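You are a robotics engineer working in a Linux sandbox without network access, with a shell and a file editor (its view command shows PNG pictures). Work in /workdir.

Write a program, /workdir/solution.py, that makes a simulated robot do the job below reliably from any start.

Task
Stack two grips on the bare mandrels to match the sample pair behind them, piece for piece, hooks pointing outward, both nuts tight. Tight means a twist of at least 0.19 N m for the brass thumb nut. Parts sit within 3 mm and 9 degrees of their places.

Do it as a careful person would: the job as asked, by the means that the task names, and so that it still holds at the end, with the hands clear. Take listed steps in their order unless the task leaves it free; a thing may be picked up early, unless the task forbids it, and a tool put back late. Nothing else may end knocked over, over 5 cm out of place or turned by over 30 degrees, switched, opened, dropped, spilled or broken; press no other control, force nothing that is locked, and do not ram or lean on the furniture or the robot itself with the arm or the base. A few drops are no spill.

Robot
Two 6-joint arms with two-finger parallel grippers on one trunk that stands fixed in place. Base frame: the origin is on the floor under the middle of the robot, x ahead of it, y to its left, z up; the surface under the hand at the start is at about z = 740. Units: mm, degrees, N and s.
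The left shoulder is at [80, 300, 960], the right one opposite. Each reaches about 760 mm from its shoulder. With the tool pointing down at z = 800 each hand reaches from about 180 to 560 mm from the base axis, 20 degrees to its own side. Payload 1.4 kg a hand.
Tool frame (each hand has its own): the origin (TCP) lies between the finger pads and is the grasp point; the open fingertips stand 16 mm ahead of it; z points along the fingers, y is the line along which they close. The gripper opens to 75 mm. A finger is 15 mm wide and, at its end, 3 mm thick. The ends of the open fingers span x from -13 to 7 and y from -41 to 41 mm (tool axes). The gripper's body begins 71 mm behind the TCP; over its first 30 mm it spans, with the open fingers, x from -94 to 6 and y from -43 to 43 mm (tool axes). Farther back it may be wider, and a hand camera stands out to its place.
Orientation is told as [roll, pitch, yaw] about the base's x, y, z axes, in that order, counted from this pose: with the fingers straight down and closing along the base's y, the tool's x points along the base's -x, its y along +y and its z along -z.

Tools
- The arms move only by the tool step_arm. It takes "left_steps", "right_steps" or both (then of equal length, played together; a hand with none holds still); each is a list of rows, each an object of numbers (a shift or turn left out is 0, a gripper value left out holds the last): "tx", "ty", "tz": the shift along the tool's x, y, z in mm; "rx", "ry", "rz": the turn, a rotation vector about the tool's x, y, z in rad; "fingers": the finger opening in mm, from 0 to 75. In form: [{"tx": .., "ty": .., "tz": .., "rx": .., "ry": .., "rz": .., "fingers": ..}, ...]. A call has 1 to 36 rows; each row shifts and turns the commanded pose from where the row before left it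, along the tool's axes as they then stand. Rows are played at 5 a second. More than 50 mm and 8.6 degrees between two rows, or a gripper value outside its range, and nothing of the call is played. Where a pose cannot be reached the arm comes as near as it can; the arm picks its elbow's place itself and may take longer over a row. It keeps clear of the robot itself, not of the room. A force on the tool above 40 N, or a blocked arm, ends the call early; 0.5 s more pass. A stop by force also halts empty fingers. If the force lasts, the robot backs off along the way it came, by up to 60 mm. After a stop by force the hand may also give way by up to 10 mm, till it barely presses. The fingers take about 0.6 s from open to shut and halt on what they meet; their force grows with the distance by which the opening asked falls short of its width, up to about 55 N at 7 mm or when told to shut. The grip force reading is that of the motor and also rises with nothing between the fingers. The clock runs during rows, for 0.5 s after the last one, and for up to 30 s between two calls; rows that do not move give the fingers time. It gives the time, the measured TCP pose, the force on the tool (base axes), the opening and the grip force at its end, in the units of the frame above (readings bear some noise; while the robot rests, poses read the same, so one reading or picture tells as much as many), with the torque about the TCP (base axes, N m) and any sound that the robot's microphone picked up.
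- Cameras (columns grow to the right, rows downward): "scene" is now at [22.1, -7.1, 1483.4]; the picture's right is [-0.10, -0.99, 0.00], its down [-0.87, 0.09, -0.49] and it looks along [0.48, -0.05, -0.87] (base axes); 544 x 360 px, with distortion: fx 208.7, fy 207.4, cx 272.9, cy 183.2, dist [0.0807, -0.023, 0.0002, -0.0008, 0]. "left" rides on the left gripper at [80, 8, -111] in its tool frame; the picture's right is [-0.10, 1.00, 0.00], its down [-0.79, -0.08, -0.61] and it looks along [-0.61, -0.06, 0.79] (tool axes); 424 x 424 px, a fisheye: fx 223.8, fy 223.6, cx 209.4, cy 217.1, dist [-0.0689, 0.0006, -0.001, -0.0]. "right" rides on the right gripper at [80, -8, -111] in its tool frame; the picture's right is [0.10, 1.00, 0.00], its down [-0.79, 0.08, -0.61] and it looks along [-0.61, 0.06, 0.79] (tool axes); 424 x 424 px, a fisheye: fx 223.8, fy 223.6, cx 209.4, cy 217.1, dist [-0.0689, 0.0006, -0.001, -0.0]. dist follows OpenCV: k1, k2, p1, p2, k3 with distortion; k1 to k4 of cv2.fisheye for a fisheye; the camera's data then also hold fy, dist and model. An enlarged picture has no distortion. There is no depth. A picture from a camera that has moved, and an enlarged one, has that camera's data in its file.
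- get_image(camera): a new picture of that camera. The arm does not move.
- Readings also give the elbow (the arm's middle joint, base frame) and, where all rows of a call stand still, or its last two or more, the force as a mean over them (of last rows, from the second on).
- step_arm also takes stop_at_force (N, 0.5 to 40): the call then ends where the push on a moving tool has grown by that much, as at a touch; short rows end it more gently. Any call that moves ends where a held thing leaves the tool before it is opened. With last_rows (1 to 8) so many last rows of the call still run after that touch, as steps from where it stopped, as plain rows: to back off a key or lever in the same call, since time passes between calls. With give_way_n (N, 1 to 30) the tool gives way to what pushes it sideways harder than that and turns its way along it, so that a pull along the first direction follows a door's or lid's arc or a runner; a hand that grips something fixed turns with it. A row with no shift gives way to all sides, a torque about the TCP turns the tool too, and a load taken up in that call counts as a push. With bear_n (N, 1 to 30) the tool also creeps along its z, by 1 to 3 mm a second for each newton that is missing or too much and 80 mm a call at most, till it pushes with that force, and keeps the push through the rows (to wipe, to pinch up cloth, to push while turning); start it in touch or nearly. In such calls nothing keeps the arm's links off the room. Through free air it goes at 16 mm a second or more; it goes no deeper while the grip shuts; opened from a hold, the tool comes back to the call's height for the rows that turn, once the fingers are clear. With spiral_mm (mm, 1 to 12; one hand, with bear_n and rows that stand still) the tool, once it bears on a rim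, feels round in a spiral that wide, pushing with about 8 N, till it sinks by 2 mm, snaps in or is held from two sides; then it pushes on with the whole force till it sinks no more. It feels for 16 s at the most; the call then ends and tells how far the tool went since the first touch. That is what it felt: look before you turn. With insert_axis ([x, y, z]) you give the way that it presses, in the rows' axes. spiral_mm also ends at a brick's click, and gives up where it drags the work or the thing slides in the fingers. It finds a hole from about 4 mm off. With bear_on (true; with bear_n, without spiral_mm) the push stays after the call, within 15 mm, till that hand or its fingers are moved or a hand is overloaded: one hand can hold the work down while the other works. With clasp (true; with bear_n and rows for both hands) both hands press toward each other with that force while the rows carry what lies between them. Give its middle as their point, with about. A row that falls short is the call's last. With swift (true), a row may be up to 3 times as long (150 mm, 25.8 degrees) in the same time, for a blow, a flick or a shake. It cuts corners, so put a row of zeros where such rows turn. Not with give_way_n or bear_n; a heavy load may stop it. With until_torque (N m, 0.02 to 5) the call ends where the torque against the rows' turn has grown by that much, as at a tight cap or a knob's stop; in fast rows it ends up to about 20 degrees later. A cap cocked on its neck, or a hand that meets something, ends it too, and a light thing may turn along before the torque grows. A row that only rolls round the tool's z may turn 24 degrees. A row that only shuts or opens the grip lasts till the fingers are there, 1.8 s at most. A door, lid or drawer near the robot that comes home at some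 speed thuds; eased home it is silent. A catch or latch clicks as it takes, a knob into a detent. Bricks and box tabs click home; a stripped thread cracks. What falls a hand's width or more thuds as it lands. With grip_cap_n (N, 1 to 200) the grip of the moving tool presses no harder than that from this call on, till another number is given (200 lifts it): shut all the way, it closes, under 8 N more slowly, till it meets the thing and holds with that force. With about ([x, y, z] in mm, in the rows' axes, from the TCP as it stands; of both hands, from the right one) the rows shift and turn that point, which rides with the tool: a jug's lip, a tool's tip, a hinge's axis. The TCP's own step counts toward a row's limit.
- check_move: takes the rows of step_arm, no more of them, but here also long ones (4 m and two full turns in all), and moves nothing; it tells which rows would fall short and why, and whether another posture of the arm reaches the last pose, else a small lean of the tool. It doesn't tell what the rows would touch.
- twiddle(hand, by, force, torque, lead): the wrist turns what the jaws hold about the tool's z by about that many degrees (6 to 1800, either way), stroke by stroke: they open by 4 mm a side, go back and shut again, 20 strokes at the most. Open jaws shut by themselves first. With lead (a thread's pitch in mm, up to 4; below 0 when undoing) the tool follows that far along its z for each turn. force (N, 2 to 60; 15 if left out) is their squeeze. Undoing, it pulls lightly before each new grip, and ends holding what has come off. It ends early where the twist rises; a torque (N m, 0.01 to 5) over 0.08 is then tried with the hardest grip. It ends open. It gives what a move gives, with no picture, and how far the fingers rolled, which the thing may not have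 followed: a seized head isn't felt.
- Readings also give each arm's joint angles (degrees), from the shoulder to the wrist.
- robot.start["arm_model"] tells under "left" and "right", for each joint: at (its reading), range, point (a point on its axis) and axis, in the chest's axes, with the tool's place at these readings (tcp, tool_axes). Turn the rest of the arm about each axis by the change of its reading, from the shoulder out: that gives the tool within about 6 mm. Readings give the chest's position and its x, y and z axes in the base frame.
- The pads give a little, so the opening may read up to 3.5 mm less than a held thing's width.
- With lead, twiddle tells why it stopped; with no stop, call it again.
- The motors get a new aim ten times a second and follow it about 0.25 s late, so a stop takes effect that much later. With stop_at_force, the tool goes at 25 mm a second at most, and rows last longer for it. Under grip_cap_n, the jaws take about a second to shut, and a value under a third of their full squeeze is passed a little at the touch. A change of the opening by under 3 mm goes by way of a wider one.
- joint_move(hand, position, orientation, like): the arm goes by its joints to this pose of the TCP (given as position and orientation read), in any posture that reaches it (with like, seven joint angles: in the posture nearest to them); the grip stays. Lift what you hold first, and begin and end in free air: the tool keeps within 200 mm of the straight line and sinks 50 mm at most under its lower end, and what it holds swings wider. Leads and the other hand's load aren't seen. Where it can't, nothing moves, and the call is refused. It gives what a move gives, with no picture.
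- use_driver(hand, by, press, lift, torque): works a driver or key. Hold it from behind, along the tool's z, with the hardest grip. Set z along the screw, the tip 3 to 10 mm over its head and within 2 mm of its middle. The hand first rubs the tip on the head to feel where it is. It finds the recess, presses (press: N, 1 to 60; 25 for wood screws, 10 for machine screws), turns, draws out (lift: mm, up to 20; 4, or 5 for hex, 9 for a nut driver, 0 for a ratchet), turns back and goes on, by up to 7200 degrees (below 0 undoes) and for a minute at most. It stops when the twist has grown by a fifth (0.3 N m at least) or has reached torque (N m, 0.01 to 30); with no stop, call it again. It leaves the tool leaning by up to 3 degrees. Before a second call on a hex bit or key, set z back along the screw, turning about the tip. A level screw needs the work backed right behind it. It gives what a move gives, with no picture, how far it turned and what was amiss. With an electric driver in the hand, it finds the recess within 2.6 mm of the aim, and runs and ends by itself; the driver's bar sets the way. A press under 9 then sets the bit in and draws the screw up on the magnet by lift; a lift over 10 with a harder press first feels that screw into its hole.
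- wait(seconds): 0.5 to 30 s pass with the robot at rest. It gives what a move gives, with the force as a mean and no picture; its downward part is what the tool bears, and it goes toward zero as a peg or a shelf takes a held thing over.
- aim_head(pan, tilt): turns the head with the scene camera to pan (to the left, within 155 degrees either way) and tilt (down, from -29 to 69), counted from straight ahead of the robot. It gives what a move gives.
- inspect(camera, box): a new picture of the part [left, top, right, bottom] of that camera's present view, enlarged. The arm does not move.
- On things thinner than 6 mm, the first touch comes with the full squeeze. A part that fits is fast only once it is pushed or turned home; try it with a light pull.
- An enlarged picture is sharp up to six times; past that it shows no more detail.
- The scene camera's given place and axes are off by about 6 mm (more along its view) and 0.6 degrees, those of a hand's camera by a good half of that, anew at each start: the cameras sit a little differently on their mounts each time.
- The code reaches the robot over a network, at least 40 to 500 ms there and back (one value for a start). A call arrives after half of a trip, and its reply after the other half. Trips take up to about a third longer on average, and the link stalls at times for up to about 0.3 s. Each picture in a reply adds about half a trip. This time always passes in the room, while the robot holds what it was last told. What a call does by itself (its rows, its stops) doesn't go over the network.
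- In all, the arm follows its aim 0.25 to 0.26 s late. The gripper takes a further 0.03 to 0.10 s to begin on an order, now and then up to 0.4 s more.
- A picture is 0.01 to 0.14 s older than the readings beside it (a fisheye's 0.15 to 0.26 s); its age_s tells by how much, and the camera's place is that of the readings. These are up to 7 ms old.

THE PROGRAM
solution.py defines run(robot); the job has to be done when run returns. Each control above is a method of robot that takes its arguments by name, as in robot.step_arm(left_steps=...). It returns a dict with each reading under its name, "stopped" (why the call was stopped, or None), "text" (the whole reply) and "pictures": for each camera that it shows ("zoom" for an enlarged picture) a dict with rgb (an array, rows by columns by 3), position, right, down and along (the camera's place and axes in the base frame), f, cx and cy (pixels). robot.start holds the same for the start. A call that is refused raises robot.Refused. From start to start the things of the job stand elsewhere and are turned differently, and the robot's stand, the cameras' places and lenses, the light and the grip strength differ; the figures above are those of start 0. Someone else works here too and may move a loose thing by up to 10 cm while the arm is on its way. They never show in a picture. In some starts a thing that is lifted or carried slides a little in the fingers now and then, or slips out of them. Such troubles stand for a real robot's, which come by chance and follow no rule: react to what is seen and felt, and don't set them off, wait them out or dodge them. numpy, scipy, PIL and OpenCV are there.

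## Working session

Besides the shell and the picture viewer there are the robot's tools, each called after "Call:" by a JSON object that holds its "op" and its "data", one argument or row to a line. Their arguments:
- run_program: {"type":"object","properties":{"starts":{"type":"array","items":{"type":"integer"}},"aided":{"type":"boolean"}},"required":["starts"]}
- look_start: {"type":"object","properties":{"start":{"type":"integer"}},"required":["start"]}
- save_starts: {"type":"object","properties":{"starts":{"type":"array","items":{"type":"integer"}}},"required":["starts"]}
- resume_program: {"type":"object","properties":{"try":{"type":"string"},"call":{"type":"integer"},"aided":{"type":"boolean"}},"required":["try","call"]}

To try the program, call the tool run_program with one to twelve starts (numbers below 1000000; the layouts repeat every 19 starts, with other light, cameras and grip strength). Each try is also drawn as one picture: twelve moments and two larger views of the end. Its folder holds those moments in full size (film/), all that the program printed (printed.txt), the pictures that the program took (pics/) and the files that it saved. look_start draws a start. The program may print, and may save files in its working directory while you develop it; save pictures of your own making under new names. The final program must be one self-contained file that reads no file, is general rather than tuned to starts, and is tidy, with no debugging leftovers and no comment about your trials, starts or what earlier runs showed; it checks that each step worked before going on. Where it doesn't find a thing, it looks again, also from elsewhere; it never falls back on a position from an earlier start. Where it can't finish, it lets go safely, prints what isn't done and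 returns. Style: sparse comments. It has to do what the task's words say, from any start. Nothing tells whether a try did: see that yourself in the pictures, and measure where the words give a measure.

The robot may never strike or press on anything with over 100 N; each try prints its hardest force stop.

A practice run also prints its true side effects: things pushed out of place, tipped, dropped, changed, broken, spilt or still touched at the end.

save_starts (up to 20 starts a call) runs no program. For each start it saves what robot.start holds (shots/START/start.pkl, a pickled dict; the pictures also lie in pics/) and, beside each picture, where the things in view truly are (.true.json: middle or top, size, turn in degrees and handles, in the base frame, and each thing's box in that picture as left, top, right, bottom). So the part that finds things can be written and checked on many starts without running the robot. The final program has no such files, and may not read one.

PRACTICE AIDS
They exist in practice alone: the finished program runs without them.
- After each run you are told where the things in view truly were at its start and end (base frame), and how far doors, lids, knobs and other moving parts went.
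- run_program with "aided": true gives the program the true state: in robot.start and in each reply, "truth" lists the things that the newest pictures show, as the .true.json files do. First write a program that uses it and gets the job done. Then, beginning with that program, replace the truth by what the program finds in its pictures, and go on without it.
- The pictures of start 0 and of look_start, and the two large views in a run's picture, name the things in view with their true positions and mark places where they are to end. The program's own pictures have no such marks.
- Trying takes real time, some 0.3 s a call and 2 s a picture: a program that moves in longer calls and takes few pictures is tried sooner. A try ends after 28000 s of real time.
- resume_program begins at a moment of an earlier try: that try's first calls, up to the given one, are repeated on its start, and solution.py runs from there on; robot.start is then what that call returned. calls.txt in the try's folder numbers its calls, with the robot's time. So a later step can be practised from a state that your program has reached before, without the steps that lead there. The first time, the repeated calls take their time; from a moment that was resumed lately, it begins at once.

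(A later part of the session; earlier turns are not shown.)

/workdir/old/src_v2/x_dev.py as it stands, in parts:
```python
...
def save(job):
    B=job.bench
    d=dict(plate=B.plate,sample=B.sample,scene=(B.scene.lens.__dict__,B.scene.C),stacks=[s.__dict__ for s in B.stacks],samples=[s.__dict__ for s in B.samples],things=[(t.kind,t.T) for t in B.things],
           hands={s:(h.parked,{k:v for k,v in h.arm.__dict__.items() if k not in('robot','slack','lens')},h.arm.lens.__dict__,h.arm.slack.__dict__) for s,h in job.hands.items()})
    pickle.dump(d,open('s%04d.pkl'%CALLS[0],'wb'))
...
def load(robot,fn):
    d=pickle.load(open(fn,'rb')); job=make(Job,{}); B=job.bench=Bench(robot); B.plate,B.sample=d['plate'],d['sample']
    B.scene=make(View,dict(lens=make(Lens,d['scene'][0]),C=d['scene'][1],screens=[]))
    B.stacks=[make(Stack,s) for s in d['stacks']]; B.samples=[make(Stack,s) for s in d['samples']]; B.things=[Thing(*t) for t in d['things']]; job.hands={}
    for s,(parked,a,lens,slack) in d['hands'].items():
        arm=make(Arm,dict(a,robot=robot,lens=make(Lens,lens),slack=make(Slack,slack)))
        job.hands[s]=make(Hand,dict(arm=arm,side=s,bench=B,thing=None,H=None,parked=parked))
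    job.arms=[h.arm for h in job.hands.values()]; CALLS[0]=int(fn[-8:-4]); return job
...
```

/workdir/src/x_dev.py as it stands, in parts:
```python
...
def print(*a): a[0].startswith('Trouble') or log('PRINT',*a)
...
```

Call:
{"op": "run_program", "data": {
  "starts": [90,91,92,93,94,95,96,97,98,99,100,101],
  "aided": false
}}

```text
start 90: the program ran to its end; ended at 1735 s after 992 calls; force stops 0; side effects: none; picture: runs/040_start90/film.png
truly, at the start (base frame, mm): brass ferrule middle [388.0, 285.0, 748.0], turned 166.0 degrees; black horn ring middle [387.0, -74.0, 744.0], turned 37.0 degrees; white bone ring middle [609.0, 101.0, 744.0], turned -157.0 degrees; dark grip block middle [376.0, -252.0, 760.0], turned 131.0 degrees; white bone ring middle [335.0, -153.0, 744.0], turned -118.0 degrees; black horn ring middle [534.0, 515.0, 744.0], turned -104.0 degrees; dark hooked pommel middle [610.0, -97.0, 756.0], turned -141.0 degrees; brass end ring middle [547.0, 134.0, 744.0], turned -117.0 degrees; steel ferrule middle [374.0, 78.0, 748.0], turned -71.0 degrees; red resin ring middle [485.0, -88.0, 744.0], turned 68.0 degrees; pale grip block middle [353.0, 437.0, 754.0], turned 82.0 degrees; black horn ring middle [476.0, -237.0, 744.0], turned 29.0 degrees; pale grip block middle [741.0, 248.0, 754.0], turned 117.0 degrees; red resin ring middle [507.0, -410.0, 744.0], turned 60.0 degrees; pale hooked pommel middle [514.0, 363.0, 756.0], turned -101.0 degrees; brass thumb nut middle [634.0, -251.0, 746.0], turned -92.0 degrees
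truly, at the end (base frame, mm): brass ferrule middle [495.0, 110.0, 764.0], turned 89.0 degrees; black horn ring middle [495.0, 110.0, 840.0], turned -90.0 degrees; white bone ring middle [495.0, 110.0, 832.0], turned 91.0 degrees; dark grip block middle [495.0, 110.0, 808.0], turned 90.0 degrees; white bone ring middle [495.0, 110.0, 784.0], turned -91.0 degrees; black horn ring middle [495.0, 110.0, 776.0], turned 91.0 degrees; dark hooked pommel middle [495.0, 122.0, 860.0], turned 90.0 degrees; brass end ring middle [495.0, 110.0, 880.0], turned 90.0 degrees; steel ferrule middle [495.0, -10.0, 764.0], turned -90.0 degrees; red resin ring middle [495.0, -10.0, 848.0], turned 90.0 degrees; pale grip block middle [495.0, -10.0, 794.0], turned -90.0 degrees; black horn ring middle [495.0, -10.0, 812.0], turned 89.0 degrees; pale grip block middle [495.0, -10.0, 830.0], turned 90.0 degrees; red resin ring middle [495.0, -10.0, 776.0], turned 90.0 degrees; pale hooked pommel middle [496.0, -22.0, 868.0], turned -87.0 degrees; brass thumb nut middle [495.0, 110.0, 890.0], turned -169.0 degrees
Trouble: the dark long block is not where it was.
Trouble: the left arm stopped: stopped in row 31 (left hand): the held thing left the tool; the commanded pose is now the measured one.

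start 91: the program ran to its end; ended at 1661 s after 878 calls; force stops 0; side effects: none; picture: runs/040_start91/film.png
truly, at the start (base frame, mm): brass ferrule middle [435.0, 409.0, 748.0], turned -97.0 degrees; black horn ring middle [644.0, -56.0, 744.0], turned -123.0 degrees; white bone ring middle [554.0, -259.0, 744.0], turned -95.0 degrees; dark grip block middle [450.0, -291.0, 760.0], turned -178.0 degrees; white bone ring middle [350.0, -100.0, 744.0], turned 105.0 degrees; black horn ring middle [295.0, 151.0, 744.0], turned -40.0 degrees; dark hooked pommel middle [502.0, 158.0, 756.0], turned -28.0 degrees; brass end ring middle [514.0, -367.0, 744.0], turned 9.0 degrees; steel ferrule middle [503.0, 254.0, 748.0], turned 108.0 degrees; red resin ring middle [300.0, -396.0, 744.0], turned 164.0 degrees; pale grip block middle [375.0, 123.0, 754.0], turned -44.0 degrees; black horn ring middle [595.0, -173.0, 744.0], turned -60.0 degrees; pale grip block middle [411.0, -45.0, 754.0], turned -127.0 degrees; red resin ring middle [383.0, -255.0, 744.0], turned 21.0 degrees; pale hooked pommel middle [431.0, 347.0, 756.0], turned -170.0 degrees; brass thumb nut middle [700.0, -345.0, 746.0], turned -85.0 degrees
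truly, at the end (base frame, mm): brass ferrule middle [495.0, 10.0, 764.0], turned 90.0 degrees; black horn ring middle [495.0, 10.0, 776.0], turned -90.0 degrees; white bone ring middle [495.0, 10.0, 832.0], turned -91.0 degrees; dark grip block middle [495.0, 10.0, 808.0], turned -90.0 degrees; white bone ring middle [495.0, 10.0, 784.0], turned 89.0 degrees; black horn ring middle [495.0, -110.0, 812.0], turned -90.0 degrees; dark hooked pommel middle [495.0, 23.0, 860.0], turned 88.0 degrees; brass end ring middle [495.0, 9.0, 880.0], turned 87.0 degrees; steel ferrule middle [495.0, -110.0, 764.0], turned 89.0 degrees; red resin ring middle [495.0, -110.0, 848.0], turned -91.0 degrees; pale grip block middle [495.0, -110.0, 830.0], turned -91.0 degrees; black horn ring middle [495.0, 10.0, 840.0], turned -91.0 degrees; pale grip block middle [495.0, -110.0, 794.0], turned -90.0 degrees; red resin ring middle [495.0, -110.0, 776.0], turned 89.0 degrees; pale hooked pommel middle [495.0, -122.0, 868.0], turned -88.0 degrees; brass thumb nut middle [495.0, 10.0, 890.0], turned -70.0 degrees

start 92: the program ran to its end; ended at 1800 s after 955 calls; force stops 0; side effects: none; picture: runs/040_start92/film.png
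truly, at the start (base frame, mm): brass ferrule middle [542.0, 451.0, 748.0], turned -128.0 degrees; black horn ring middle [417.0, 194.0, 744.0], turned 139.0 degrees; white bone ring middle [618.0, 24.0, 744.0], turned 108.0 degrees; dark grip block middle [388.0, -39.0, 760.0], turned 38.0 degrees; white bone ring middle [602.0, -265.0, 744.0], turned 146.0 degrees; black horn ring middle [400.0, 285.0, 744.0], turned -35.0 degrees; dark hooked pommel middle [376.0, 553.0, 756.0], turned 178.0 degrees; brass end ring middle [493.0, -148.0, 744.0], turned -161.0 degrees; steel ferrule middle [413.0, 106.0, 748.0], turned 108.0 degrees; red resin ring middle [512.0, -68.0, 744.0], turned -101.0 degrees; pale grip block middle [334.0, 355.0, 754.0], turned 143.0 degrees; black horn ring middle [346.0, 104.0, 744.0], turned 44.0 degrees; pale grip block middle [546.0, 283.0, 754.0], turned -173.0 degrees; red resin ring middle [307.0, -91.0, 744.0], turned -39.0 degrees; pale hooked pommel middle [489.0, 360.0, 756.0], turned -89.0 degrees; brass thumb nut middle [382.0, -282.0, 746.0], turned -97.0 degrees
truly, at the end (base frame, mm): brass ferrule middle [495.0, 160.0, 764.0], turned 90.0 degrees; black horn ring middle [495.0, 160.0, 840.0], turned 90.0 degrees; white bone ring middle [495.0, 160.0, 832.0], turned 91.0 degrees; dark grip block middle [495.0, 160.0, 808.0], turned -90.0 degrees; white bone ring middle [495.0, 160.0, 784.0], turned -90.0 degrees; black horn ring middle [495.0, 160.0, 776.0], turned -90.0 degrees; dark hooked pommel middle [495.0, 172.0, 860.0], turned 90.0 degrees; brass end ring middle [495.0, 161.0, 880.0], turned -91.0 degrees; steel ferrule middle [495.0, 40.0, 764.0], turned 90.0 degrees; red resin ring middle [495.0, 40.0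, 776.0], turned -89.0 degrees; pale grip block middle [495.0, 40.0, 830.0], turned 88.0 degrees; black horn ring middle [495.0, 40.0, 812.0], turned 90.0 degrees; pale grip block middle [495.0, 40.0, 794.0], turned 90.0 degrees; red resin ring middle [495.0, 40.0, 848.0], turned -91.0 degrees; pale hooked pommel middle [495.0, 27.0, 868.0], turned -92.0 degrees; brass thumb nut middle [495.0, 40.0, 890.0], turned 171.0 degrees
Trouble: the steel ferrule is not where it was.
Trouble: the left arm stopped: it fell short.

start 93: the program ran to its end; ended at 1592 s after 902 calls; force stops 0; side effects: none; picture: runs/040_start93/film.png
truly, at the start (base frame, mm): brass ferrule middle [270.0, 164.0, 748.0], turned -7.0 degrees; black horn ring middle [631.0, 158.0, 744.0], turned 161.0 degrees; white bone ring middle [564.0, 22.0, 744.0], turned -14.0 degrees; dark grip block middle [596.0, -333.0, 760.0], turned 31.0 degrees; white bone ring middle [403.0, -56.0, 744.0], turned 52.0 degrees; black horn ring middle [707.0, 226.0, 744.0], turned 97.0 degrees; dark hooked pommel middle [555.0, 138.0, 756.0], turned 83.0 degrees; brass end ring middle [720.0, -226.0, 744.0], turned 155.0 degrees; steel ferrule middle [449.0, 390.0, 748.0], turned -144.0 degrees; red resin ring middle [518.0, -119.0, 744.0], turned -70.0 degrees; pale grip block middle [465.0, 482.0, 754.0], turned 81.0 degrees; black horn ring middle [294.0, -196.0, 744.0], turned 163.0 degrees; pale grip block middle [560.0, 328.0, 754.0], turned -63.0 degrees; red resin ring middle [456.0, -196.0, 744.0], turned -29.0 degrees; pale hooked pommel middle [573.0, 243.0, 756.0], turned -132.0 degrees; brass thumb nut middle [575.0, -238.0, 746.0], turned -61.0 degrees
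truly, at the end (base frame, mm): brass ferrule middle [495.0, 110.0, 764.0], turned -90.0 degrees; black horn ring middle [495.0, -10.0, 812.0], turned 89.0 degrees; white bone ring middle [495.0, 110.0, 832.0], turned -90.0 degrees; dark grip block middle [495.0, 111.0, 808.0], turned 89.0 degrees; white bone ring middle [495.0, 110.0, 784.0], turned 90.0 degrees; black horn ring middle [495.0, 110.0, 840.0], turned -91.0 degrees; dark hooked pommel middle [495.0, 122.0, 860.0], turned 90.0 degrees; brass end ring middle [494.0, 109.0, 880.0], turned 90.0 degrees; steel ferrule middle [495.0, -10.0, 764.0], turned 92.0 degrees; red resin ring middle [495.0, -10.0, 848.0], turned -91.0 degrees; pale grip block middle [495.0, -10.0, 794.0], turned -90.0 degrees; black horn ring middle [495.0, 110.0, 776.0], turned 90.0 degrees; pale grip block middle [495.0, -10.0, 830.0], turned -92.0 degrees; red resin ring middle [495.0, -10.0, 776.0], turned 89.0 degrees; pale hooked pommel middle [496.0, -22.0, 868.0], turned -87.0 degrees; brass thumb nut middle [495.0, 110.0, 890.0], turned -149.0 degrees
Trouble: the left arm stopped: stopped in row 1 (left hand): the held thing left the tool; the commanded pose is now the measured one.

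start 94: the program ran to its end; ended at 1811 s after 980 calls; force stops 0; side effects: none; picture: runs/040_start94/film.png
truly, at the start (base frame, mm): brass ferrule middle [710.0, 229.0, 748.0], turned -144.0 degrees; black horn ring middle [270.0, -413.0, 744.0], turned -129.0 degrees; white bone ring middle [531.0, 225.0, 744.0], turned -61.0 degrees; dark grip block middle [601.0, -125.0, 760.0], turned 141.0 degrees; white bone ring middle [377.0, -222.0, 744.0], turned -104.0 degrees; black horn ring middle [405.0, 153.0, 744.0], turned 141.0 degrees; dark hooked pommel middle [290.0, 290.0, 756.0], turned -102.0 degrees; brass end ring middle [460.0, -235.0, 744.0], turned -173.0 degrees; steel ferrule middle [468.0, 321.0, 748.0], turned -114.0 degrees; red resin ring middle [418.0, -143.0, 744.0], turned -172.0 degrees; pale grip block middle [583.0, 132.0, 754.0], turned -178.0 degrees; black horn ring middle [537.0, -489.0, 744.0], turned -52.0 degrees; pale grip block middle [391.0, 28.0, 754.0], turned 40.0 degrees; red resin ring middle [618.0, 73.0, 744.0], turned -58.0 degrees; pale hooked pommel middle [564.0, -45.0, 756.0], turned -56.0 degrees; brass thumb nut middle [466.0, -349.0, 746.0], turned 36.0 degrees
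truly, at the end (base frame, mm): brass ferrule middle [495.0, 10.0, 764.0], turned 90.0 degrees; black horn ring middle [495.0, 10.0, 840.0], turned -91.0 degrees; white bone ring middle [495.0, 10.0, 784.0], turned -91.0 degrees; dark grip block middle [495.0, 10.0, 808.0], turned -90.0 degrees; white bone ring middle [495.0, 10.0, 832.0], turned -91.0 degrees; black horn ring middle [495.0, 10.0, 776.0], turned 90.0 degrees; dark hooked pommel middle [496.0, 22.0, 860.0], turned 86.0 degrees; brass end ring middle [495.0, 9.0, 880.0], turned -93.0 degrees; steel ferrule middle [495.0, -110.0, 764.0], turned 90.0 degrees; red resin ring middle [495.0, -110.0, 776.0], turned -91.0 degrees; pale grip block middle [495.0, -110.0, 830.0], turned 90.0 degrees; black horn ring middle [495.0, -110.0, 812.0], turned 90.0 degrees; pale grip block middle [495.0, -110.0, 794.0], turned 90.0 degrees; red resin ring middle [495.0, -110.0, 848.0], turned -90.0 degrees; pale hooked pommel middle [496.0, -122.0, 868.0], turned -87.0 degrees; brass thumb nut middle [495.0, 10.0, 890.0], turned 31.0 degrees
Trouble: the brass ferrule is not where it was.

start 95: the program ran to its end; ended at 1774 s after 901 calls; force stops 0; side effects: none; picture: runs/040_start95/film.png
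truly, at the start (base frame, mm): brass ferrule middle [578.0, 15.0, 748.0], turned 123.0 degrees; black horn ring middle [673.0, -214.0, 744.0], turned -156.0 degrees; white bone ring middle [550.0, -107.0, 744.0], turned 37.0 degrees; dark grip block middle [399.0, -75.0, 760.0], turned 84.0 degrees; white bone ring middle [345.0, -464.0, 744.0], turned 78.0 degrees; black horn ring middle [292.0, 237.0, 744.0], turned -147.0 degrees; dark hooked pommel middle [396.0, 93.0, 756.0], turned -99.0 degrees; brass end ring middle [334.0, -386.0, 744.0], turned -64.0 degrees; steel ferrule middle [450.0, 367.0, 748.0], turned -29.0 degrees; red resin ring middle [566.0, -249.0, 744.0], turned 13.0 degrees; pale grip block middle [557.0, 262.0, 754.0], turned -148.0 degrees; black horn ring middle [429.0, -176.0, 744.0], turned 177.0 degrees; pale grip block middle [355.0, -4.0, 754.0], turned 156.0 degrees; red resin ring middle [308.0, -294.0, 744.0], turned 115.0 degrees; pale hooked pommel middle [560.0, 380.0, 756.0], turned 64.0 degrees; brass thumb nut middle [438.0, -340.0, 746.0], turned 30.0 degrees
truly, at the end (base frame, mm): brass ferrule middle [495.0, 60.0, 764.0], turned 90.0 degrees; black horn ring middle [495.0, -60.0, 812.0], turned -91.0 degrees; white bone ring middle [495.0, 60.0, 784.0], turned 89.0 degrees; dark grip block middle [495.0, 60.0, 808.0], turned 90.0 degrees; white bone ring middle [495.0, 60.0, 832.0], turned 89.0 degrees; black horn ring middle [495.0, 60.0, 840.0], turned 90.0 degrees; dark hooked pommel middle [495.0, 73.0, 860.0], turned 90.0 degrees; brass end ring middle [495.0, 60.0, 880.0], turned -90.0 degrees; steel ferrule middle [495.0, -60.0, 764.0], turned 90.0 degrees; red resin ring middle [495.0, -60.0, 776.0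], turned 90.0 degrees; pale grip block middle [495.0, -60.0, 830.0], turned 89.0 degrees; black horn ring middle [495.0, 60.0, 776.0], turned 91.0 degrees; pale grip block middle [495.0, -60.0, 794.0], turned -91.0 degrees; red resin ring middle [495.0, -60.0, 848.0], turned -91.0 degrees; pale hooked pommel middle [495.0, -72.0, 868.0], turned -88.0 degrees; brass thumb nut middle [495.0, 60.0, 890.0], turned -44.0 degrees

start 96: the program ran to its end; ended at 1761 s after 845 calls; force stops 0; side effects: none; picture: runs/040_start96/film.png
truly, at the start (base frame, mm): brass ferrule middle [270.0, 704.0, 748.0], turned 173.0 degrees; black horn ring middle [306.0, 244.0, 744.0], turned 35.0 degrees; white bone ring middle [583.0, 362.0, 744.0], turned -55.0 degrees; dark grip block middle [452.0, 116.0, 760.0], turned 105.0 degrees; white bone ring middle [297.0, -25.0, 744.0], turned -166.0 degrees; black horn ring middle [392.0, 578.0, 744.0], turned -92.0 degrees; dark hooked pommel middle [275.0, 471.0, 756.0], turned 80.0 degrees; brass end ring middle [497.0, -137.0, 744.0], turned -12.0 degrees; steel ferrule middle [333.0, 321.0, 748.0], turned -172.0 degrees; red resin ring middle [315.0, 99.0, 744.0], turned 42.0 degrees; pale grip block middle [473.0, 464.0, 754.0], turned 3.0 degrees; black horn ring middle [554.0, 248.0, 744.0], turned -39.0 degrees; pale grip block middle [504.0, 368.0, 754.0], turned -92.0 degrees; red resin ring middle [662.0, 105.0, 744.0], turned 80.0 degrees; pale hooked pommel middle [461.0, 619.0, 756.0], turned 145.0 degrees; brass thumb nut middle [394.0, 71.0, 746.0], turned -91.0 degrees
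truly, at the end (base frame, mm): brass ferrule middle [445.0, 360.0, 764.0], turned -90.0 degrees; black horn ring middle [445.0, 360.0, 776.0], turned 90.0 degrees; white bone ring middle [445.0, 360.0, 784.0], turned 91.0 degrees; dark grip block middle [445.0, 360.0, 808.0], turned 90.0 degrees; white bone ring middle [445.0, 360.0, 832.0], turned -90.0 degrees; black horn ring middle [445.0, 240.0, 812.0], turned 90.0 degrees; dark hooked pommel middle [445.0, 373.0, 860.0], turned 90.0 degrees; brass end ring middle [445.0, 359.0, 880.0], turned -91.0 degrees; steel ferrule middle [445.0, 240.0, 764.0], turned 90.0 degrees; red resin ring middle [445.0, 240.0, 776.0], turned -90.0 degrees; pale grip block middle [445.0, 240.0, 794.0], turned -90.0 degrees; black horn ring middle [445.0, 360.0, 840.0], turned 90.0 degrees; pale grip block middle [445.0, 240.0, 830.0], turned 90.0 degrees; red resin ring middle [445.0, 240.0, 848.0], turned 90.0 degrees; pale hooked pommel middle [445.0, 228.0, 868.0], turned -89.0 degrees; brass thumb nut middle [445.0, 360.0, 890.0], turned 122.0 degrees
Trouble: the pale short block is not where it was.
Trouble: the brass ring is not on its mandrel.

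start 97: the program ran to its end; ended at 1683 s after 906 calls; force stops 0; side effects: none; picture: runs/040_start97/film.png
truly, at the start (base frame, mm): brass ferrule middle [494.0, -150.0, 748.0], turned 10.0 degrees; black horn ring middle [595.0, -192.0, 744.0], turned 175.0 degrees; white bone ring middle [487.0, 175.0, 744.0], turned -179.0 degrees; dark grip block middle [413.0, 8.0, 760.0], turned 10.0 degrees; white bone ring middle [650.0, -128.0, 744.0], turned 69.0 degrees; black horn ring middle [476.0, 335.0, 744.0], turned -24.0 degrees; dark hooked pommel middle [358.0, 270.0, 756.0], turned -157.0 degrees; brass end ring middle [634.0, -387.0, 744.0], turned 97.0 degrees; steel ferrule middle [351.0, -4.0, 748.0], turned -73.0 degrees; red resin ring middle [600.0, 22.0, 744.0], turned -95.0 degrees; pale grip block middle [530.0, 254.0, 754.0], turned -19.0 degrees; black horn ring middle [315.0, -231.0, 744.0], turned -107.0 degrees; pale grip block middle [575.0, -62.0, 754.0], turned -177.0 degrees; red resin ring middle [299.0, -114.0, 744.0], turned 179.0 degrees; pale hooked pommel middle [561.0, 177.0, 756.0], turned -115.0 degrees; brass thumb nut middle [415.0, -385.0, 746.0], turned -103.0 degrees
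truly, at the end (base frame, mm): brass ferrule middle [495.0, 60.0, 764.0], turned 89.0 degrees; black horn ring middle [495.0, -60.0, 812.0], turned -91.0 degrees; white bone ring middle [495.0, 60.0, 784.0], turned 90.0 degrees; dark grip block middle [495.0, 60.0, 808.0], turned -91.0 degrees; white bone ring middle [495.0, 60.0, 832.0], turned 89.0 degrees; black horn ring middle [495.0, 60.0, 776.0], turned -91.0 degrees; dark hooked pommel middle [495.0, 73.0, 860.0], turned 90.0 degrees; brass end ring middle [495.0, 60.0, 880.0], turned 89.0 degrees; steel ferrule middle [495.0, -60.0, 764.0], turned -91.0 degrees; red resin ring middle [495.0, -60.0, 848.0], turned -92.0 degrees; pale grip block middle [495.0, -60.0, 830.0], turned -91.0 degrees; black horn ring middle [495.0, 60.0, 840.0], turned -91.0 degrees; pale grip block middle [495.0, -60.0, 794.0], turned -90.0 degrees; red resin ring middle [495.0, -60.0, 776.0], turned -91.0 degrees; pale hooked pommel middle [495.0, -72.0, 868.0], turned -89.0 degrees; brass thumb nut middle [495.0, 60.0, 890.0], turned -162.0 degrees

start 98: the program ran to its end; ended at 1696 s after 926 calls; force stops 0; side effects: none; picture: runs/040_start98/film.png
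truly, at the start (base frame, mm): brass ferrule middle [480.0, 328.0, 748.0], turned -134.0 degrees; black horn ring middle [598.0, -328.0, 744.0], turned -4.0 degrees; white bone ring middle [287.0, 253.0, 744.0], turned -46.0 degrees; dark grip block middle [311.0, -324.0, 760.0], turned -66.0 degrees; white bone ring middle [260.0, -137.0, 744.0], turned -91.0 degrees; black horn ring middle [491.0, 394.0, 744.0], turned 149.0 degrees; dark hooked pommel middle [355.0, 148.0, 756.0], turned -78.0 degrees; steel ferrule middle [626.0, 348.0, 748.0], turned -32.0 degrees; red resin ring middle [386.0, 18.0, 744.0], turned 23.0 degrees; pale grip block middle [557.0, 326.0, 754.0], turned 101.0 degrees; black horn ring middle [607.0, -95.0, 744.0], turned -43.0 degrees; pale grip block middle [640.0, 236.0, 754.0], turned 53.0 degrees; red resin ring middle [585.0, 35.0, 744.0], turned -46.0 degrees; pale hooked pommel middle [559.0, 158.0, 756.0], turned 43.0 degrees; brass thumb nut middle [508.0, -199.0, 746.0], turned -52.0 degrees; brass thumb nut middle [596.0, -196.0, 746.0], turned -71.0 degrees
truly, at the end (base frame, mm): brass ferrule middle [495.0, 111.0, 764.0], turned 90.0 degrees; black horn ring middle [495.0, 110.0, 840.0], turned -90.0 degrees; white bone ring middle [495.0, 110.0, 832.0], turned -90.0 degrees; dark grip block middle [495.0, 110.0, 808.0], turned -90.0 degrees; white bone ring middle [495.0, 111.0, 784.0], turned -90.0 degrees; black horn ring middle [495.0, 110.0, 776.0], turned 89.0 degrees; dark hooked pommel middle [495.0, 122.0, 860.0], turned 90.0 degrees; brass end ring middle [495.0, 111.0, 880.0], turned -90.0 degrees; steel ferrule middle [495.0, -10.0, 764.0], turned 89.0 degrees; red resin ring middle [495.0, -10.0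, 776.0], turned 89.0 degrees; pale grip block middle [495.0, -10.0, 794.0], turned 90.0 degrees; black horn ring middle [495.0, -10.0, 812.0], turned 90.0 degrees; pale grip block middle [495.0, -10.0, 830.0], turned 90.0 degrees; red resin ring middle [495.0, -10.0, 848.0], turned -90.0 degrees; pale hooked pommel middle [496.0, -22.0, 868.0], turned -87.0 degrees; brass thumb nut middle [495.0, 110.0, 890.0], turned -140.0 degrees
Trouble: the steel ferrule is not where it was.

start 99: the program ran to its end; ended at 1809 s after 1006 calls; force stops 0; side effects: none; picture: runs/040_start99/film.png
truly, at the start (base frame, mm): brass ferrule middle [641.0, 139.0, 748.0], turned -162.0 degrees; black horn ring middle [597.0, -72.0, 744.0], turned -33.0 degrees; white bone ring middle [486.0, 277.0, 744.0], turned 124.0 degrees; dark grip block middle [548.0, -263.0, 760.0], turned -50.0 degrees; white bone ring middle [417.0, -9.0, 744.0], turned -11.0 degrees; black horn ring middle [570.0, 147.0, 744.0], turned -118.0 degrees; dark hooked pommel middle [357.0, 147.0, 756.0], turned 148.0 degrees; brass end ring middle [501.0, -97.0, 744.0], turned 175.0 degrees; steel ferrule middle [615.0, 507.0, 748.0], turned -14.0 degrees; red resin ring middle [550.0, 71.0, 744.0], turned -175.0 degrees; pale grip block middle [397.0, 307.0, 754.0], turned -20.0 degrees; black horn ring middle [630.0, -145.0, 744.0], turned 124.0 degrees; pale grip block middle [438.0, 199.0, 754.0], turned 3.0 degrees; red resin ring middle [336.0, -337.0, 744.0], turned 112.0 degrees; pale hooked pommel middle [626.0, 241.0, 756.0], turned 61.0 degrees; brass thumb nut middle [538.0, -345.0, 746.0], turned -71.0 degrees
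truly, at the end (base frame, mm): brass ferrule middle [495.0, 110.0, 764.0], turned 91.0 degrees; black horn ring middle [495.0, 110.0, 776.0], turned -91.0 degrees; white bone ring middle [495.0, 110.0, 784.0], turned 89.0 degrees; dark grip block middle [495.0, 111.0, 808.0], turned 90.0 degrees; white bone ring middle [495.0, 110.0, 832.0], turned -90.0 degrees; black horn ring middle [495.0, -10.0, 812.0], turned -91.0 degrees; dark hooked pommel middle [495.0, 122.0, 860.0], turned 90.0 degrees; brass end ring middle [496.0, 111.0, 880.0], turned 90.0 degrees; steel ferrule middle [495.0, -10.0, 764.0], turned 90.0 degrees; red resin ring middle [495.0, -10.0, 776.0], turned 90.0 degrees; pale grip block middle [495.0, -10.0, 794.0], turned -92.0 degrees; black horn ring middle [495.0, 110.0, 840.0], turned 90.0 degrees; pale grip block middle [495.0, -10.0, 830.0], turned -90.0 degrees; red resin ring middle [495.0, -10.0, 848.0], turned -90.0 degrees; pale hooked pommel middle [494.0, -22.0, 868.0], turned -94.0 degrees; brass thumb nut middle [495.0, 110.0, 890.0], turned -138.0 degrees

start 100: the program ran to its end; ended at 2012 s after 1008 calls; force stops 0; side effects: none; picture: runs/040_start100/film.png
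truly, at the start (base frame, mm): brass ferrule middle [328.0, 225.0, 748.0], turned -109.0 degrees; black horn ring middle [459.0, -186.0, 744.0], turned -77.0 degrees; white bone ring middle [417.0, 393.0, 744.0], turned 66.0 degrees; dark grip block middle [544.0, -226.0, 760.0], turned 51.0 degrees; white bone ring middle [657.0, -157.0, 744.0], turned 143.0 degrees; black horn ring middle [552.0, 63.0, 744.0], turned 168.0 degrees; dark hooked pommel middle [740.0, 324.0, 756.0], turned -89.0 degrees; brass end ring middle [551.0, -150.0, 744.0], turned 115.0 degrees; steel ferrule middle [392.0, 72.0, 748.0], turned 113.0 degrees; red resin ring middle [360.0, 9.0, 744.0], turned 18.0 degrees; pale grip block middle [281.0, 6.0, 754.0], turned -2.0 degrees; black horn ring middle [359.0, -261.0, 744.0], turned -22.0 degrees; pale grip block middle [525.0, 136.0, 754.0], turned 101.0 degrees; red resin ring middle [514.0, -383.0, 744.0], turned 175.0 degrees; pale hooked pommel middle [625.0, 63.0, 756.0], turned -8.0 degrees; brass thumb nut middle [592.0, -358.0, 746.0], turned 156.0 degrees
truly, at the end (base frame, mm): brass ferrule middle [495.0, 60.0, 764.0], turned 90.0 degrees; black horn ring middle [495.0, 60.0, 840.0], turned -90.0 degrees; white bone ring middle [495.0, 60.0, 784.0], turned -90.0 degrees; dark grip block middle [495.0, 60.0, 808.0], turned 89.0 degrees; white bone ring middle [495.0, 60.0, 832.0], turned 88.0 degrees; black horn ring middle [495.0, 60.0, 776.0], turned 90.0 degrees; dark hooked pommel middle [496.0, 72.0, 860.0], turned 86.0 degrees; brass end ring middle [495.0, 60.0, 880.0], turned 85.0 degrees; steel ferrule middle [495.0, -60.0, 764.0], turned 90.0 degrees; red resin ring middle [495.0, -60.0, 848.0], turned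 86.0 degrees; pale grip block middle [495.0, -60.0, 794.0], turned 89.0 degrees; black horn ring middle [495.0, -60.0, 812.0], turned 89.0 degrees; pale grip block middle [495.0, -60.0, 830.0], turned -91.0 degrees; red resin ring middle [495.0, -60.0, 776.0], turned -92.0 degrees; pale hooked pommel middle [495.0, -72.0, 868.0], turned -91.0 degrees; brass thumb nut middle [495.0, -60.0, 890.0], turned 94.0 degrees

start 101: the program ran to its end; ended at 1671 s after 973 calls; force stops 0; side effects: none; picture: runs/040_start101/film.png
truly, at the start (base frame, mm): brass ferrule middle [584.0, -97.0, 748.0], turned 147.0 degrees; black horn ring middle [534.0, -214.0, 744.0], turned 72.0 degrees; white bone ring middle [493.0, 104.0, 744.0], turned -60.0 degrees; dark grip block middle [408.0, -378.0, 760.0], turned 87.0 degrees; white bone ring middle [385.0, -226.0, 744.0], turned 106.0 degrees; black horn ring middle [735.0, 189.0, 744.0], turned -133.0 degrees; dark hooked pommel middle [447.0, 312.0, 756.0], turned -75.0 degrees; brass end ring middle [501.0, -453.0, 744.0], turned -49.0 degrees; steel ferrule middle [555.0, -27.0, 748.0], turned -43.0 degrees; red resin ring middle [357.0, -70.0, 744.0], turned -175.0 degrees; pale grip block middle [329.0, 64.0, 754.0], turned -152.0 degrees; black horn ring middle [650.0, -16.0, 744.0], turned 137.0 degrees; pale grip block middle [400.0, -156.0, 754.0], turned -41.0 degrees; red resin ring middle [723.0, -284.0, 744.0], turned 47.0 degrees; pale hooked pommel middle [513.0, 235.0, 756.0], turned 157.0 degrees; brass thumb nut middle [474.0, -324.0, 746.0], turned -129.0 degrees
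truly, at the end (base frame, mm): brass ferrule middle [495.0, 10.0, 764.0], turned -89.0 degrees; black horn ring middle [495.0, -110.0, 812.0], turned 90.0 degrees; white bone ring middle [495.0, 10.0, 832.0], turned -91.0 degrees; dark grip block middle [495.0, 10.0, 808.0], turned -90.0 degrees; white bone ring middle [495.0, 10.0, 784.0], turned 91.0 degrees; black horn ring middle [495.0, 10.0, 840.0], turned 89.0 degrees; dark hooked pommel middle [496.0, 22.0, 860.0], turned 88.0 degrees; brass end ring middle [495.0, 11.0, 880.0], turned 82.0 degrees; steel ferrule middle [495.0, -110.0, 764.0], turned 90.0 degrees; red resin ring middle [495.0, -110.0, 776.0], turned -90.0 degrees; pale grip block middle [495.0, -110.0, 794.0], turned -91.0 degrees; black horn ring middle [495.0, 10.0, 776.0], turned 91.0 degrees; pale grip block middle [495.0, -110.0, 830.0], turned 89.0 degrees; red resin ring middle [495.0, -110.0, 848.0], turned 89.0 degrees; pale hooked pommel middle [495.0, -122.0, 868.0], turned -90.0 degrees; brass thumb nut middle [495.0, -110.0, 890.0], turned -120.0 degrees
Trouble: the brass nut is not where it was.
```

```bash
cd /workdir && export OMP_NUM_THREADS=1 && python3 - <<'E'
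import glob,os
for s in (90,92):
    d=f'runs/040_start{s}'
    print(d,[ (f, len(os.listdir(d+'/'+f)) if os.path.isdir(d+'/'+f) else os.path.getsize(d+'/'+f)) for f in sorted(os.listdir(d))][:12])
    print(sorted(os.listdir(d+'/film')))
    print(sorted(os.listdir(d+'/pics'))[-8:])
E
tail -5 runs/040_start90/calls.txt | cut -c1-250
```

```text
runs/040_start90 [('calls.txt', 21022), ('film', 12), ('film.png', 1403752), ('pics', 462), ('printed.txt', 186), ('solution.py', 106309)]
['00_0s.png', '01_42s.png', '02_129s.png', '03_190s.png', '04_276s.png', '05_393s.png', '06_605s.png', '07_837s.png', '08_1051s.png', '09_1228s.png', '10_1515s.png', '11_1735s.png']
['902_zoom.json', '902_zoom.png', '903_right.json', '903_right.png', '909_zoom.json', '909_zoom.png', '911_right.json', '911_right.png']
runs/040_start92 [('calls.txt', 20286), ('film', 12), ('film.png', 1410139), ('pics', 404), ('printed.txt', 94), ('solution.py', 106309)]
['00_0s.png', '01_65s.png', '02_117s.png', '03_191s.png', '04_269s.png', '05_428s.png', '06_591s.png', '07_874s.png', '08_1022s.png', '09_1277s.png', '10_1493s.png', '11_1800s.png']
['873_zoom.json', '873_zoom.png', '874_left.json', '874_left.png', '885_zoom.json', '885_zoom.png', '887_left.json', '887_left.png']
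988 1726.9 s step_arm
989 1727.8 s joint_move
990 1734.6 s step_arm
991 1734.7 s inspect
992 1734.9 s inspect
```

```bash
cd /workdir && export OMP_NUM_THREADS=1 && cat > endmont.py <<'E'
import glob,os,sys,re
from PIL import Image, ImageDraw
run=sys.argv[1]
ds=sorted(glob.glob(f'runs/{run}_start*'),key=lambda d:int(d.split('start')[1]))
W=240;H=330
M=Image.new('RGB',(W*8,H*((len(ds)+3)//4)))
for i,d in enumerate(ds):
    ps=sorted(glob.glob(d+'/pics/*_zoom.png'),key=lambda p:int(os.path.basename(p).split('_')[0]))[-2:]
    for j,p in enumerate(ps):
        im=Image.open(p).convert('RGB'); im.thumbnail((W,H))
        x,y=(i%4*2+j)*W,i//4*H
        M.paste(im,(x,y)); ImageDraw.Draw(M).text((x+3,y+3),d.split('start')[1]+' '+os.path.basename(p),fill='yellow')
M.save(f'/tmp/end_{run}.png'); print(M.size, Image.open(p).size)
E
python3 endmont.py 040
```

```text
(1920, 990) (544, 358)
```

View /tmp/end_040.png

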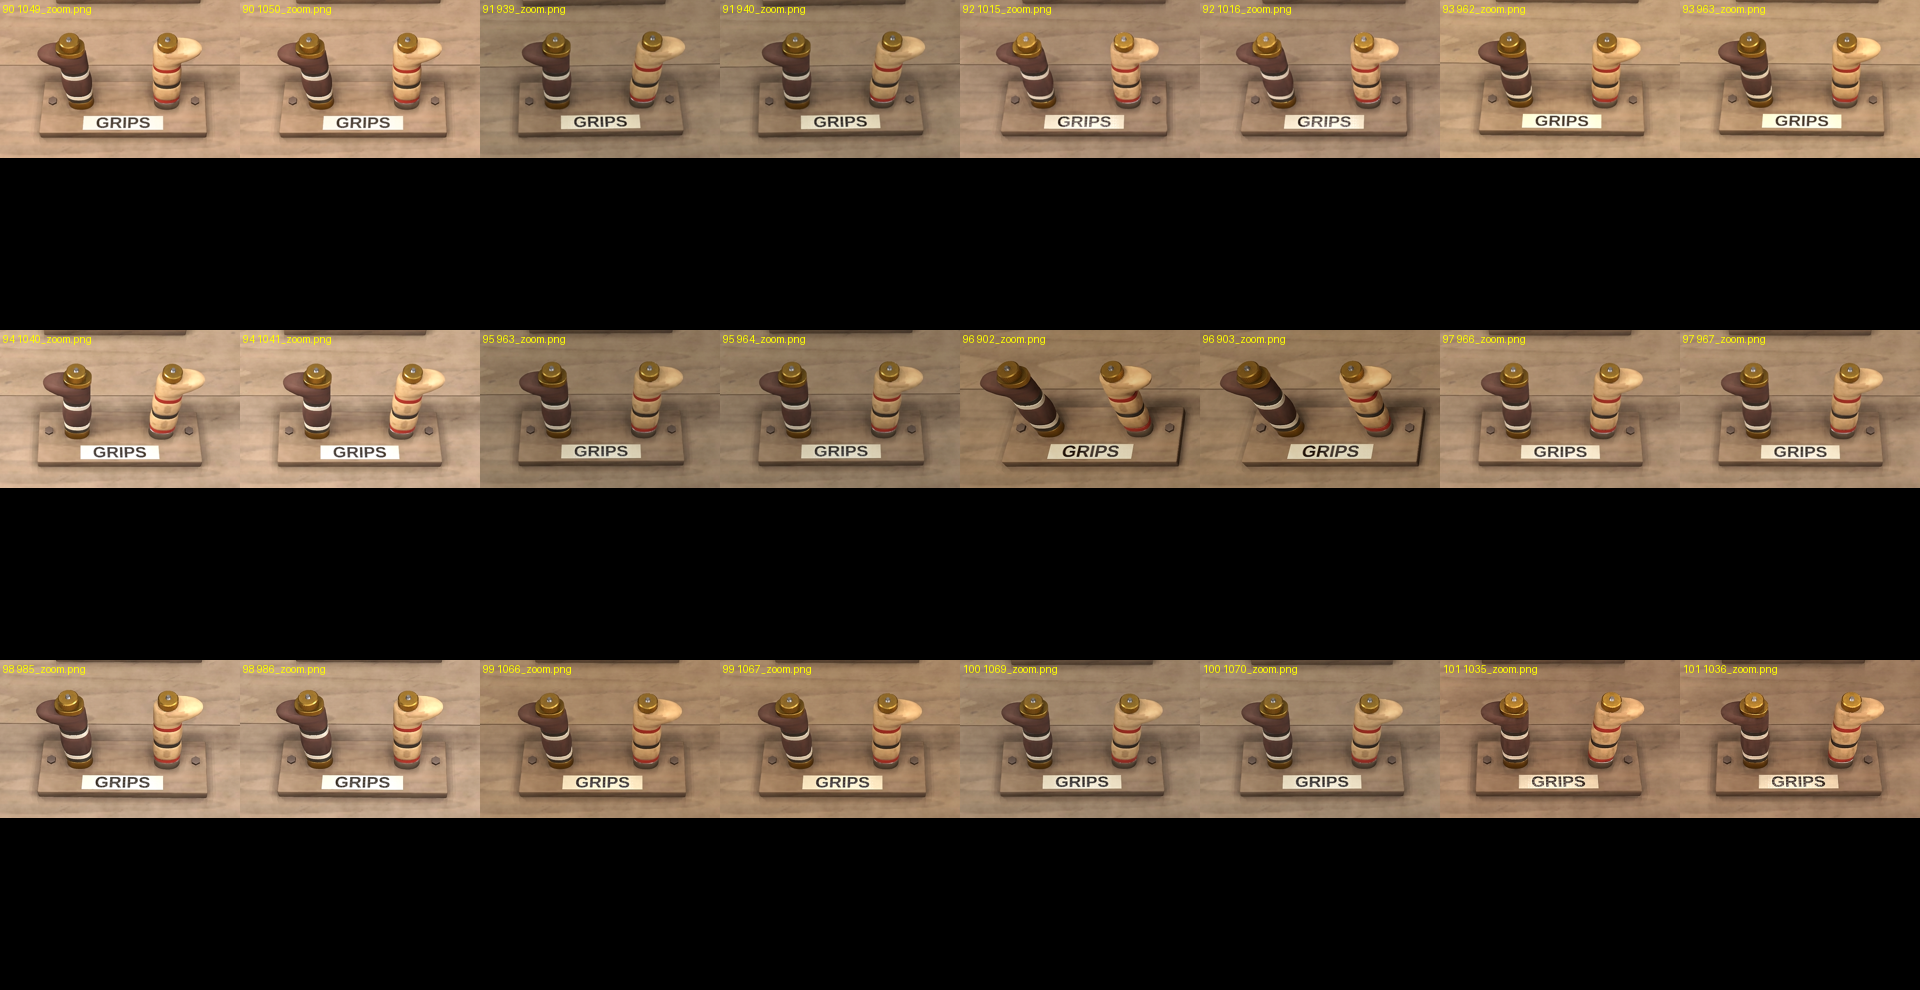

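```bash
cd /workdir && for s in 90 92 93 94 96 98 101; do echo "== $s"; grep -n -E "aim_head" runs/040_start$s/calls.txt | awk '{printf "%s %s; ", $1,$2}'; echo; grep -v -E "s (step_arm|inspect|get_image|aim_head|joint_move)$" runs/040_start$s/calls.txt | head; done; cat src/i_bench.py
```

```text
== 90
5:5 6.2; 
== 92
5:5 6.9; 
== 93
5:5 5.9; 
== 94
5:5 6.7; 
== 96
5:5 7.1; 
== 98
5:5 6.7; 
== 101
5:5 5.9; 


# ------------------------------------------------------------------- the job

TOUCH, GRIP = 6.0, 25.0
NUT_WIDTH, NUT_OPENING = 23.5, 42.0
TIGHT = 0.38        # N m as read: the twist asked for, the joints' friction and a margin


class Trouble(Exception):
    pass


def park_pose(side):
    return round_about(side, 100 * SIDES[side], 320, 980, 10)


class Bench:
    """What is known of the things on the bench, and the looking that tells it."""

    def __init__(self, robot):
        self.robot = robot
        self.plate = self.sample = self.scene = None
        self.stacks, self.samples, self.things, self.let_downs = [], [], [], []

    def fixed(self, without=None, finished=False):
        """The fixture and the sample with all that is or will be on them, but for one mandrel."""
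        items = [(body, self.plate @ T) for body, T in fixture_members()[1:]] + [(PLATE, self.sample)]
        items += [piece for stack in self.stacks + self.samples for piece in stack.pieces(finished)]
        return [(body, T) for body, T in items if not without or np.linalg.norm((T - without.foot)[:2, 3]) > 5]

    def loose(self, without=None):
        return [(t.body, t.T) for t in self.things if t is not without]

    def room(self, thing=None, stack=None, finished=False):
        return Room(self.fixed(stack, finished) + self.loose(thing))

    def wanted(self):
        return [kind for stack in self.stacks for kind in stack.wanted]

    def missing(self):
        return collections.Counter(self.wanted()) - collections.Counter(t.kind for t in self.things)

    def lacks(self, stack):
        return any(kind in self.missing() for kind in stack.wanted[:1])

    def forget(self, thing):
        self.things.remove(thing)
        self.let_downs.append(thing)

    def close_up(self, point, focal):
        lens = self.scene.lens
        half = np.array([lens.w, lens.h]) / 2 * lens.fx / focal
        middle = np.clip(self.scene.pixels(np.array(point, float)), half, [lens.w, lens.h] - half)
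        box = np.r_[middle - half, middle + half].astype(int).tolist()
        return View(picture(self.robot, "scene", box))

    def find_plates(self, pan, tilt):
        self.robot.aim_head(pan=pan, tilt=tilt)
        self.scene = View(picture(self.robot, "scene"))
        rough = find_labels(self.scene)
        if rough is None:
            return False
        plate = fit_plate(self.close_up(apply(rough[0], [-10, 0, 60]), 1300), fixture_members(), rough[:1])
        if plate is None:
            return False
        view = self.close_up(apply(rough[1], [-10, 0, 65]), 1400)
        sample = fit_plate(view, fixture_members()[:2], [rough[1], plate @ at(x=(inv(plate) @ rough[1])[0, 3])])
        if sample is None:
            return False
        readings = {side: read_stack(view, sample @ at(y=s * MANDREL_Y)) for side, s in SIDES.items()}
        self.plate, self.sample = plate, sample
        self.samples = [Stack(sample, side, kinds, len(kinds)) for side, (kinds, _) in readings.items()]
        self.stacks = [Stack(plate, side, kinds) for side, (kinds, _) in readings.items()]
        return all(cost < 7 for _, cost in readings.values())

    def doubted(self, sightings, least):
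        """The sightings on the bench that keep the least merit when marked down where a part was sought in vain."""
        for guess in itertools.chain(*sightings):
            sought = [t.kind for t in self.let_downs if t.near(guess, 20)]
            guess.merit -= 10 * len(sought) + 6 * (guess.kind in sought)
        ranked = (sorted(guesses, key=lambda t: -t.merit) for guesses in sightings)
        return [g for g in ranked if g[0].merit > least and abs(g[0].middle[1] - self.plate[1, 3]) < BENCH_HALF]

    def survey(self, fallen):
        """Find the loose parts anew with the head's camera, but for those that are hidden; give back its views."""
        fixed, known = self.fixed(), self.things
        scene = self.scene.behind(fixed, 4)
        hidden = [t for t in known if scene.visible(apply(inv(scene.C) @ t.T, t.body.points)).mean() < 0.8]
        views = [self.close_up([x, self.plate[1, 3] + y, TABLE_Z + 10], 900)
                 for x in (375, 650) for y in (-390, 0, 390)]
        sightings = self.doubted([g for view in views for g in find_things(view, fixed, KINDS, fallen)], 20)
        self.things = sort_out(sightings + [[Thing(t.kind, t.T, 100)] for t in hidden], self.wanted())
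        for k, thing in enumerate(self.things):
            thing.sure = not fallen
            same = (t for t in known if t.kind == thing.kind and t.upright == thing.upright and t.near(thing, 10))
            self.things[k] = next(same, thing)
        return views

    def look_for_missing(self, views):
        """Go through the views till all parts are plainly seen; failing that, try the mandrels, then weak signs."""
        found, gains = [], collections.Counter()
        for view in views if self.missing() else ():
            found += self.doubted(find_things(view, self.fixed() + self.loose(), list(self.missing()), True, True), 8)
            if self.take_up(found, 24):
                return
            gains.update({s: self.next_piece_gain(view, s) for s in self.stacks if self.lacks(s)})
        for stack, gain in gains.most_common():
            stack.count += int(gain > 10 and self.lacks(stack))
        self.take_up(found, 8)

    def take_up(self, sightings, least):
        for guess in sorted(itertools.chain(*sightings), key=lambda t: -t.merit):
            known = any(guess.near(t, 26 if t.tint == guess.tint else 12) for t in self.things)
            if guess.merit > least and guess.kind in self.missing() and not known:
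                self.things.append(guess)
        return not self.missing()

    def with_pieces(self, *more):
        """The fixture and what is on its mandrels as one body."""
        pieces = [piece for stack in self.stacks for piece in stack.pieces()] + list(more)
        return Group(fixture_members() + [(body, inv(self.plate) @ T) for body, T in pieces])

    def sight_fixture(self, arm, close=None, held=()):
        """Correct an arm's idea of its own pose from a look at the fixture."""
        body = self.with_pieces()
        views = [v.behind(self.loose() + list(held), 2) for v in (arm.wide(), close) if v]

        def fit_from(T, sigma, widths):
            rough = refine(views[:1], body, T, sigma, widths)
            return refine(views, body, rough.T, (4, 4, 4, 1, 1, 1), (4, 3, 2, 1.5, 1, 1))

        fit = fit_from(self.plate, (4, 4, 4, 1, 1, 1), (4, 3, 2, 1.5, 1))
        if fit.score < 0.46 or arm.slack.spread(arm.read, inv(arm.T) @ self.plate)[:3].max() > 4:
            for T in search(views[0], body, [self.plate @ at(yaw=a) for a in (-6, -3, 0, 3, 6)], 36, 2, 4):
                fit = max(fit, fit_from(T, (15, 15, 15, 4, 4, 4), (6, 5, 4, 3, 2, 1)), key=lambda f: f.merit)
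        if fit.score > 0.3:
            arm.learn(fit, self.plate, (0.1, 0.1, 0.1, 0.03, 0.03, 0.03))
        return fit.score > 0.3

    def sight_thing(self, arm, thing, reach):
        """Bring a thing's pose, and the arm's idea of its own, up to date from the hand's camera."""
        spread, first_look = arm.slack.spread(arm.read, inv(arm.T) @ at(*thing.middle)), reach > 8
        view = arm.zoom(thing.middle, 32 + reach).behind(self.fixed() + self.loose(thing))
        turns = [thing.T[2, :3] * a for a in (-12, -6, 6, 12) if thing.kind != NUT or not thing.upright]
        tilt = 1 if thing.upright else 6
        fit = locate(view, thing.body, thing.T, (8, 8, 3, tilt, tilt, 10 if turns else 0.1), reach, turns)[0]
        if first_look and (fit.score < 0.4 or not thing.sure or not thing.upright):
            fit = self.any_rest(view, thing, fit)
            tint = face_tint(view, thing.shape, fit.T)
            if fit.score < 0.33 and misfit(tint, TINTS[thing.tint], view.shade) > 9:
                return False
        if fit.score < 0.29:
            return False
        before, thing.sure = thing.T, True
        if alike(fit.T, thing.lay(fit.T, self.fixed()).T, 4 + 3 * spread[2], 4):
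            miss = np.linalg.norm((fit.T - before)[:2, 3])
            loose = 4 if first_look and tilt == 1 and miss < 2.5 * math.hypot(4, spread[:2].max()) else 100
            known = shifted(thing.T, (before - thing.T)[:3, 3] * [1, 1, 0] * (loose == 4))
            level = (0.2, 0.1, 0.1) if thing.upright else (1, 100, 100)
            thing.lay(arm.learn(fit, known, (loose, loose, *level, 100)), self.fixed())
        return True

    def any_rest(self, view, thing, fit):
        """The given fit, or a clearly better one of the thing standing or lying anyhow."""
        small = view.shrunk(min(1.4 / view.scale(thing.middle), 1))
        for fallen in (False, True):
            rough = fits_near(small, small.pixels(thing.middle), thing.shape, self.fixed(), fallen)
            for start in sorted(rough, key=lambda f: -f.merit)[:3]:
                T = start.T @ at(yaw=yaw_of(inv(start.T) @ thing.T) if thing.kind == NUT else 0)
                other = refine([view], thing.body, T, (8, 8, 3, 6, 6, 10) if fallen else (8, 8, 3, 1, 1, 10))
                if other.merit > max(fit.merit, 0) * (1.2 if fallen and tilt_of(fit.T) < 9 else 1.05):
                    fit = other
        return fit

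    def next_piece_gain(self, view, stack):
        """How much better a view is explained with a stack's next piece on its mandrel than without."""
        views, sigma = [view.behind(self.loose())], (2.5, 2.5, 2.5, 0.3, 0.3, 0.3)
        groups = self.with_pieces(stack.piece(stack.count)), self.with_pieces()
        starts = [self.plate] + [refine(views, group, self.plate, sigma, (6, 4, 3)).T for group in groups]
        on, off = (max(refine(views, group, T, sigma, (3, 2, 1.3, 1), self.plate).merit for T in starts)
                   for group in groups)
        return on - off

    def looks_right(self, stack):
        view = self.close_up(apply(self.plate, [-10, 0, 65]), 1400)
        return read_stack(view, self.plate @ at(y=SIDES[stack.side] * MANDREL_Y))[0] == stack.kinds
```

```bash
cd /workdir && export OMP_NUM_THREADS=1 && cat > incid.py <<'E'
import glob,os,sys,json
import numpy as np
from PIL import Image, ImageDraw
run=sys.argv[1]
rows=[]
for s in sys.argv[2:]:
    d=f'runs/{run}_start{s}'
    ps=sorted(glob.glob(d+'/pics/*.png'),key=lambda p:int(os.path.basename(p).split('_')[0]))
    def head(p):
        j=json.load(open(p[:-3]+'json'))
        pos=j.get('position') or j.get('pos')
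        return pos[2]>1350 and 'zoom' in p
    hs=[head(p) for p in ps]
    k=20
    while k<len(ps)-6:
        if all(hs[k:k+6]):
            rows.append((s,ps[k-5:k])); print(s,os.path.basename(ps[k])); k+=6
        else: k+=1
W=300
M=Image.new('RGB',(W*5,W*len(rows)))
for i,(s,ps) in enumerate(rows):
    for j,p in enumerate(ps):
        im=Image.open(p).convert('RGB'); im.thumbnail((W,W))
        M.paste(im,(j*W,i*W)); ImageDraw.Draw(M).text((j*W+3,i*W+3),s+' '+os.path.basename(p),fill='yellow')
M.save('/tmp/incid.png')
E
cat runs/040_start90/pics/902_zoom.json | head -c 400; echo; python3 incid.py 040 90 92 93
```

```text
{"position": [440.7, -135.2, 978.6], "right": [-0.9062, 0.4226, 0.0102], "down": [0.1731, 0.3488, 0.9211], "along": [0.3857, 0.8364, -0.3893], "f": 694.7, "cx": 206.0, "cy": 294.5, "age_s": 0.242}
90 173_zoom.png
90 630_zoom.png
92 187_zoom.png
92 610_zoom.png
93 749_zoom.png
```

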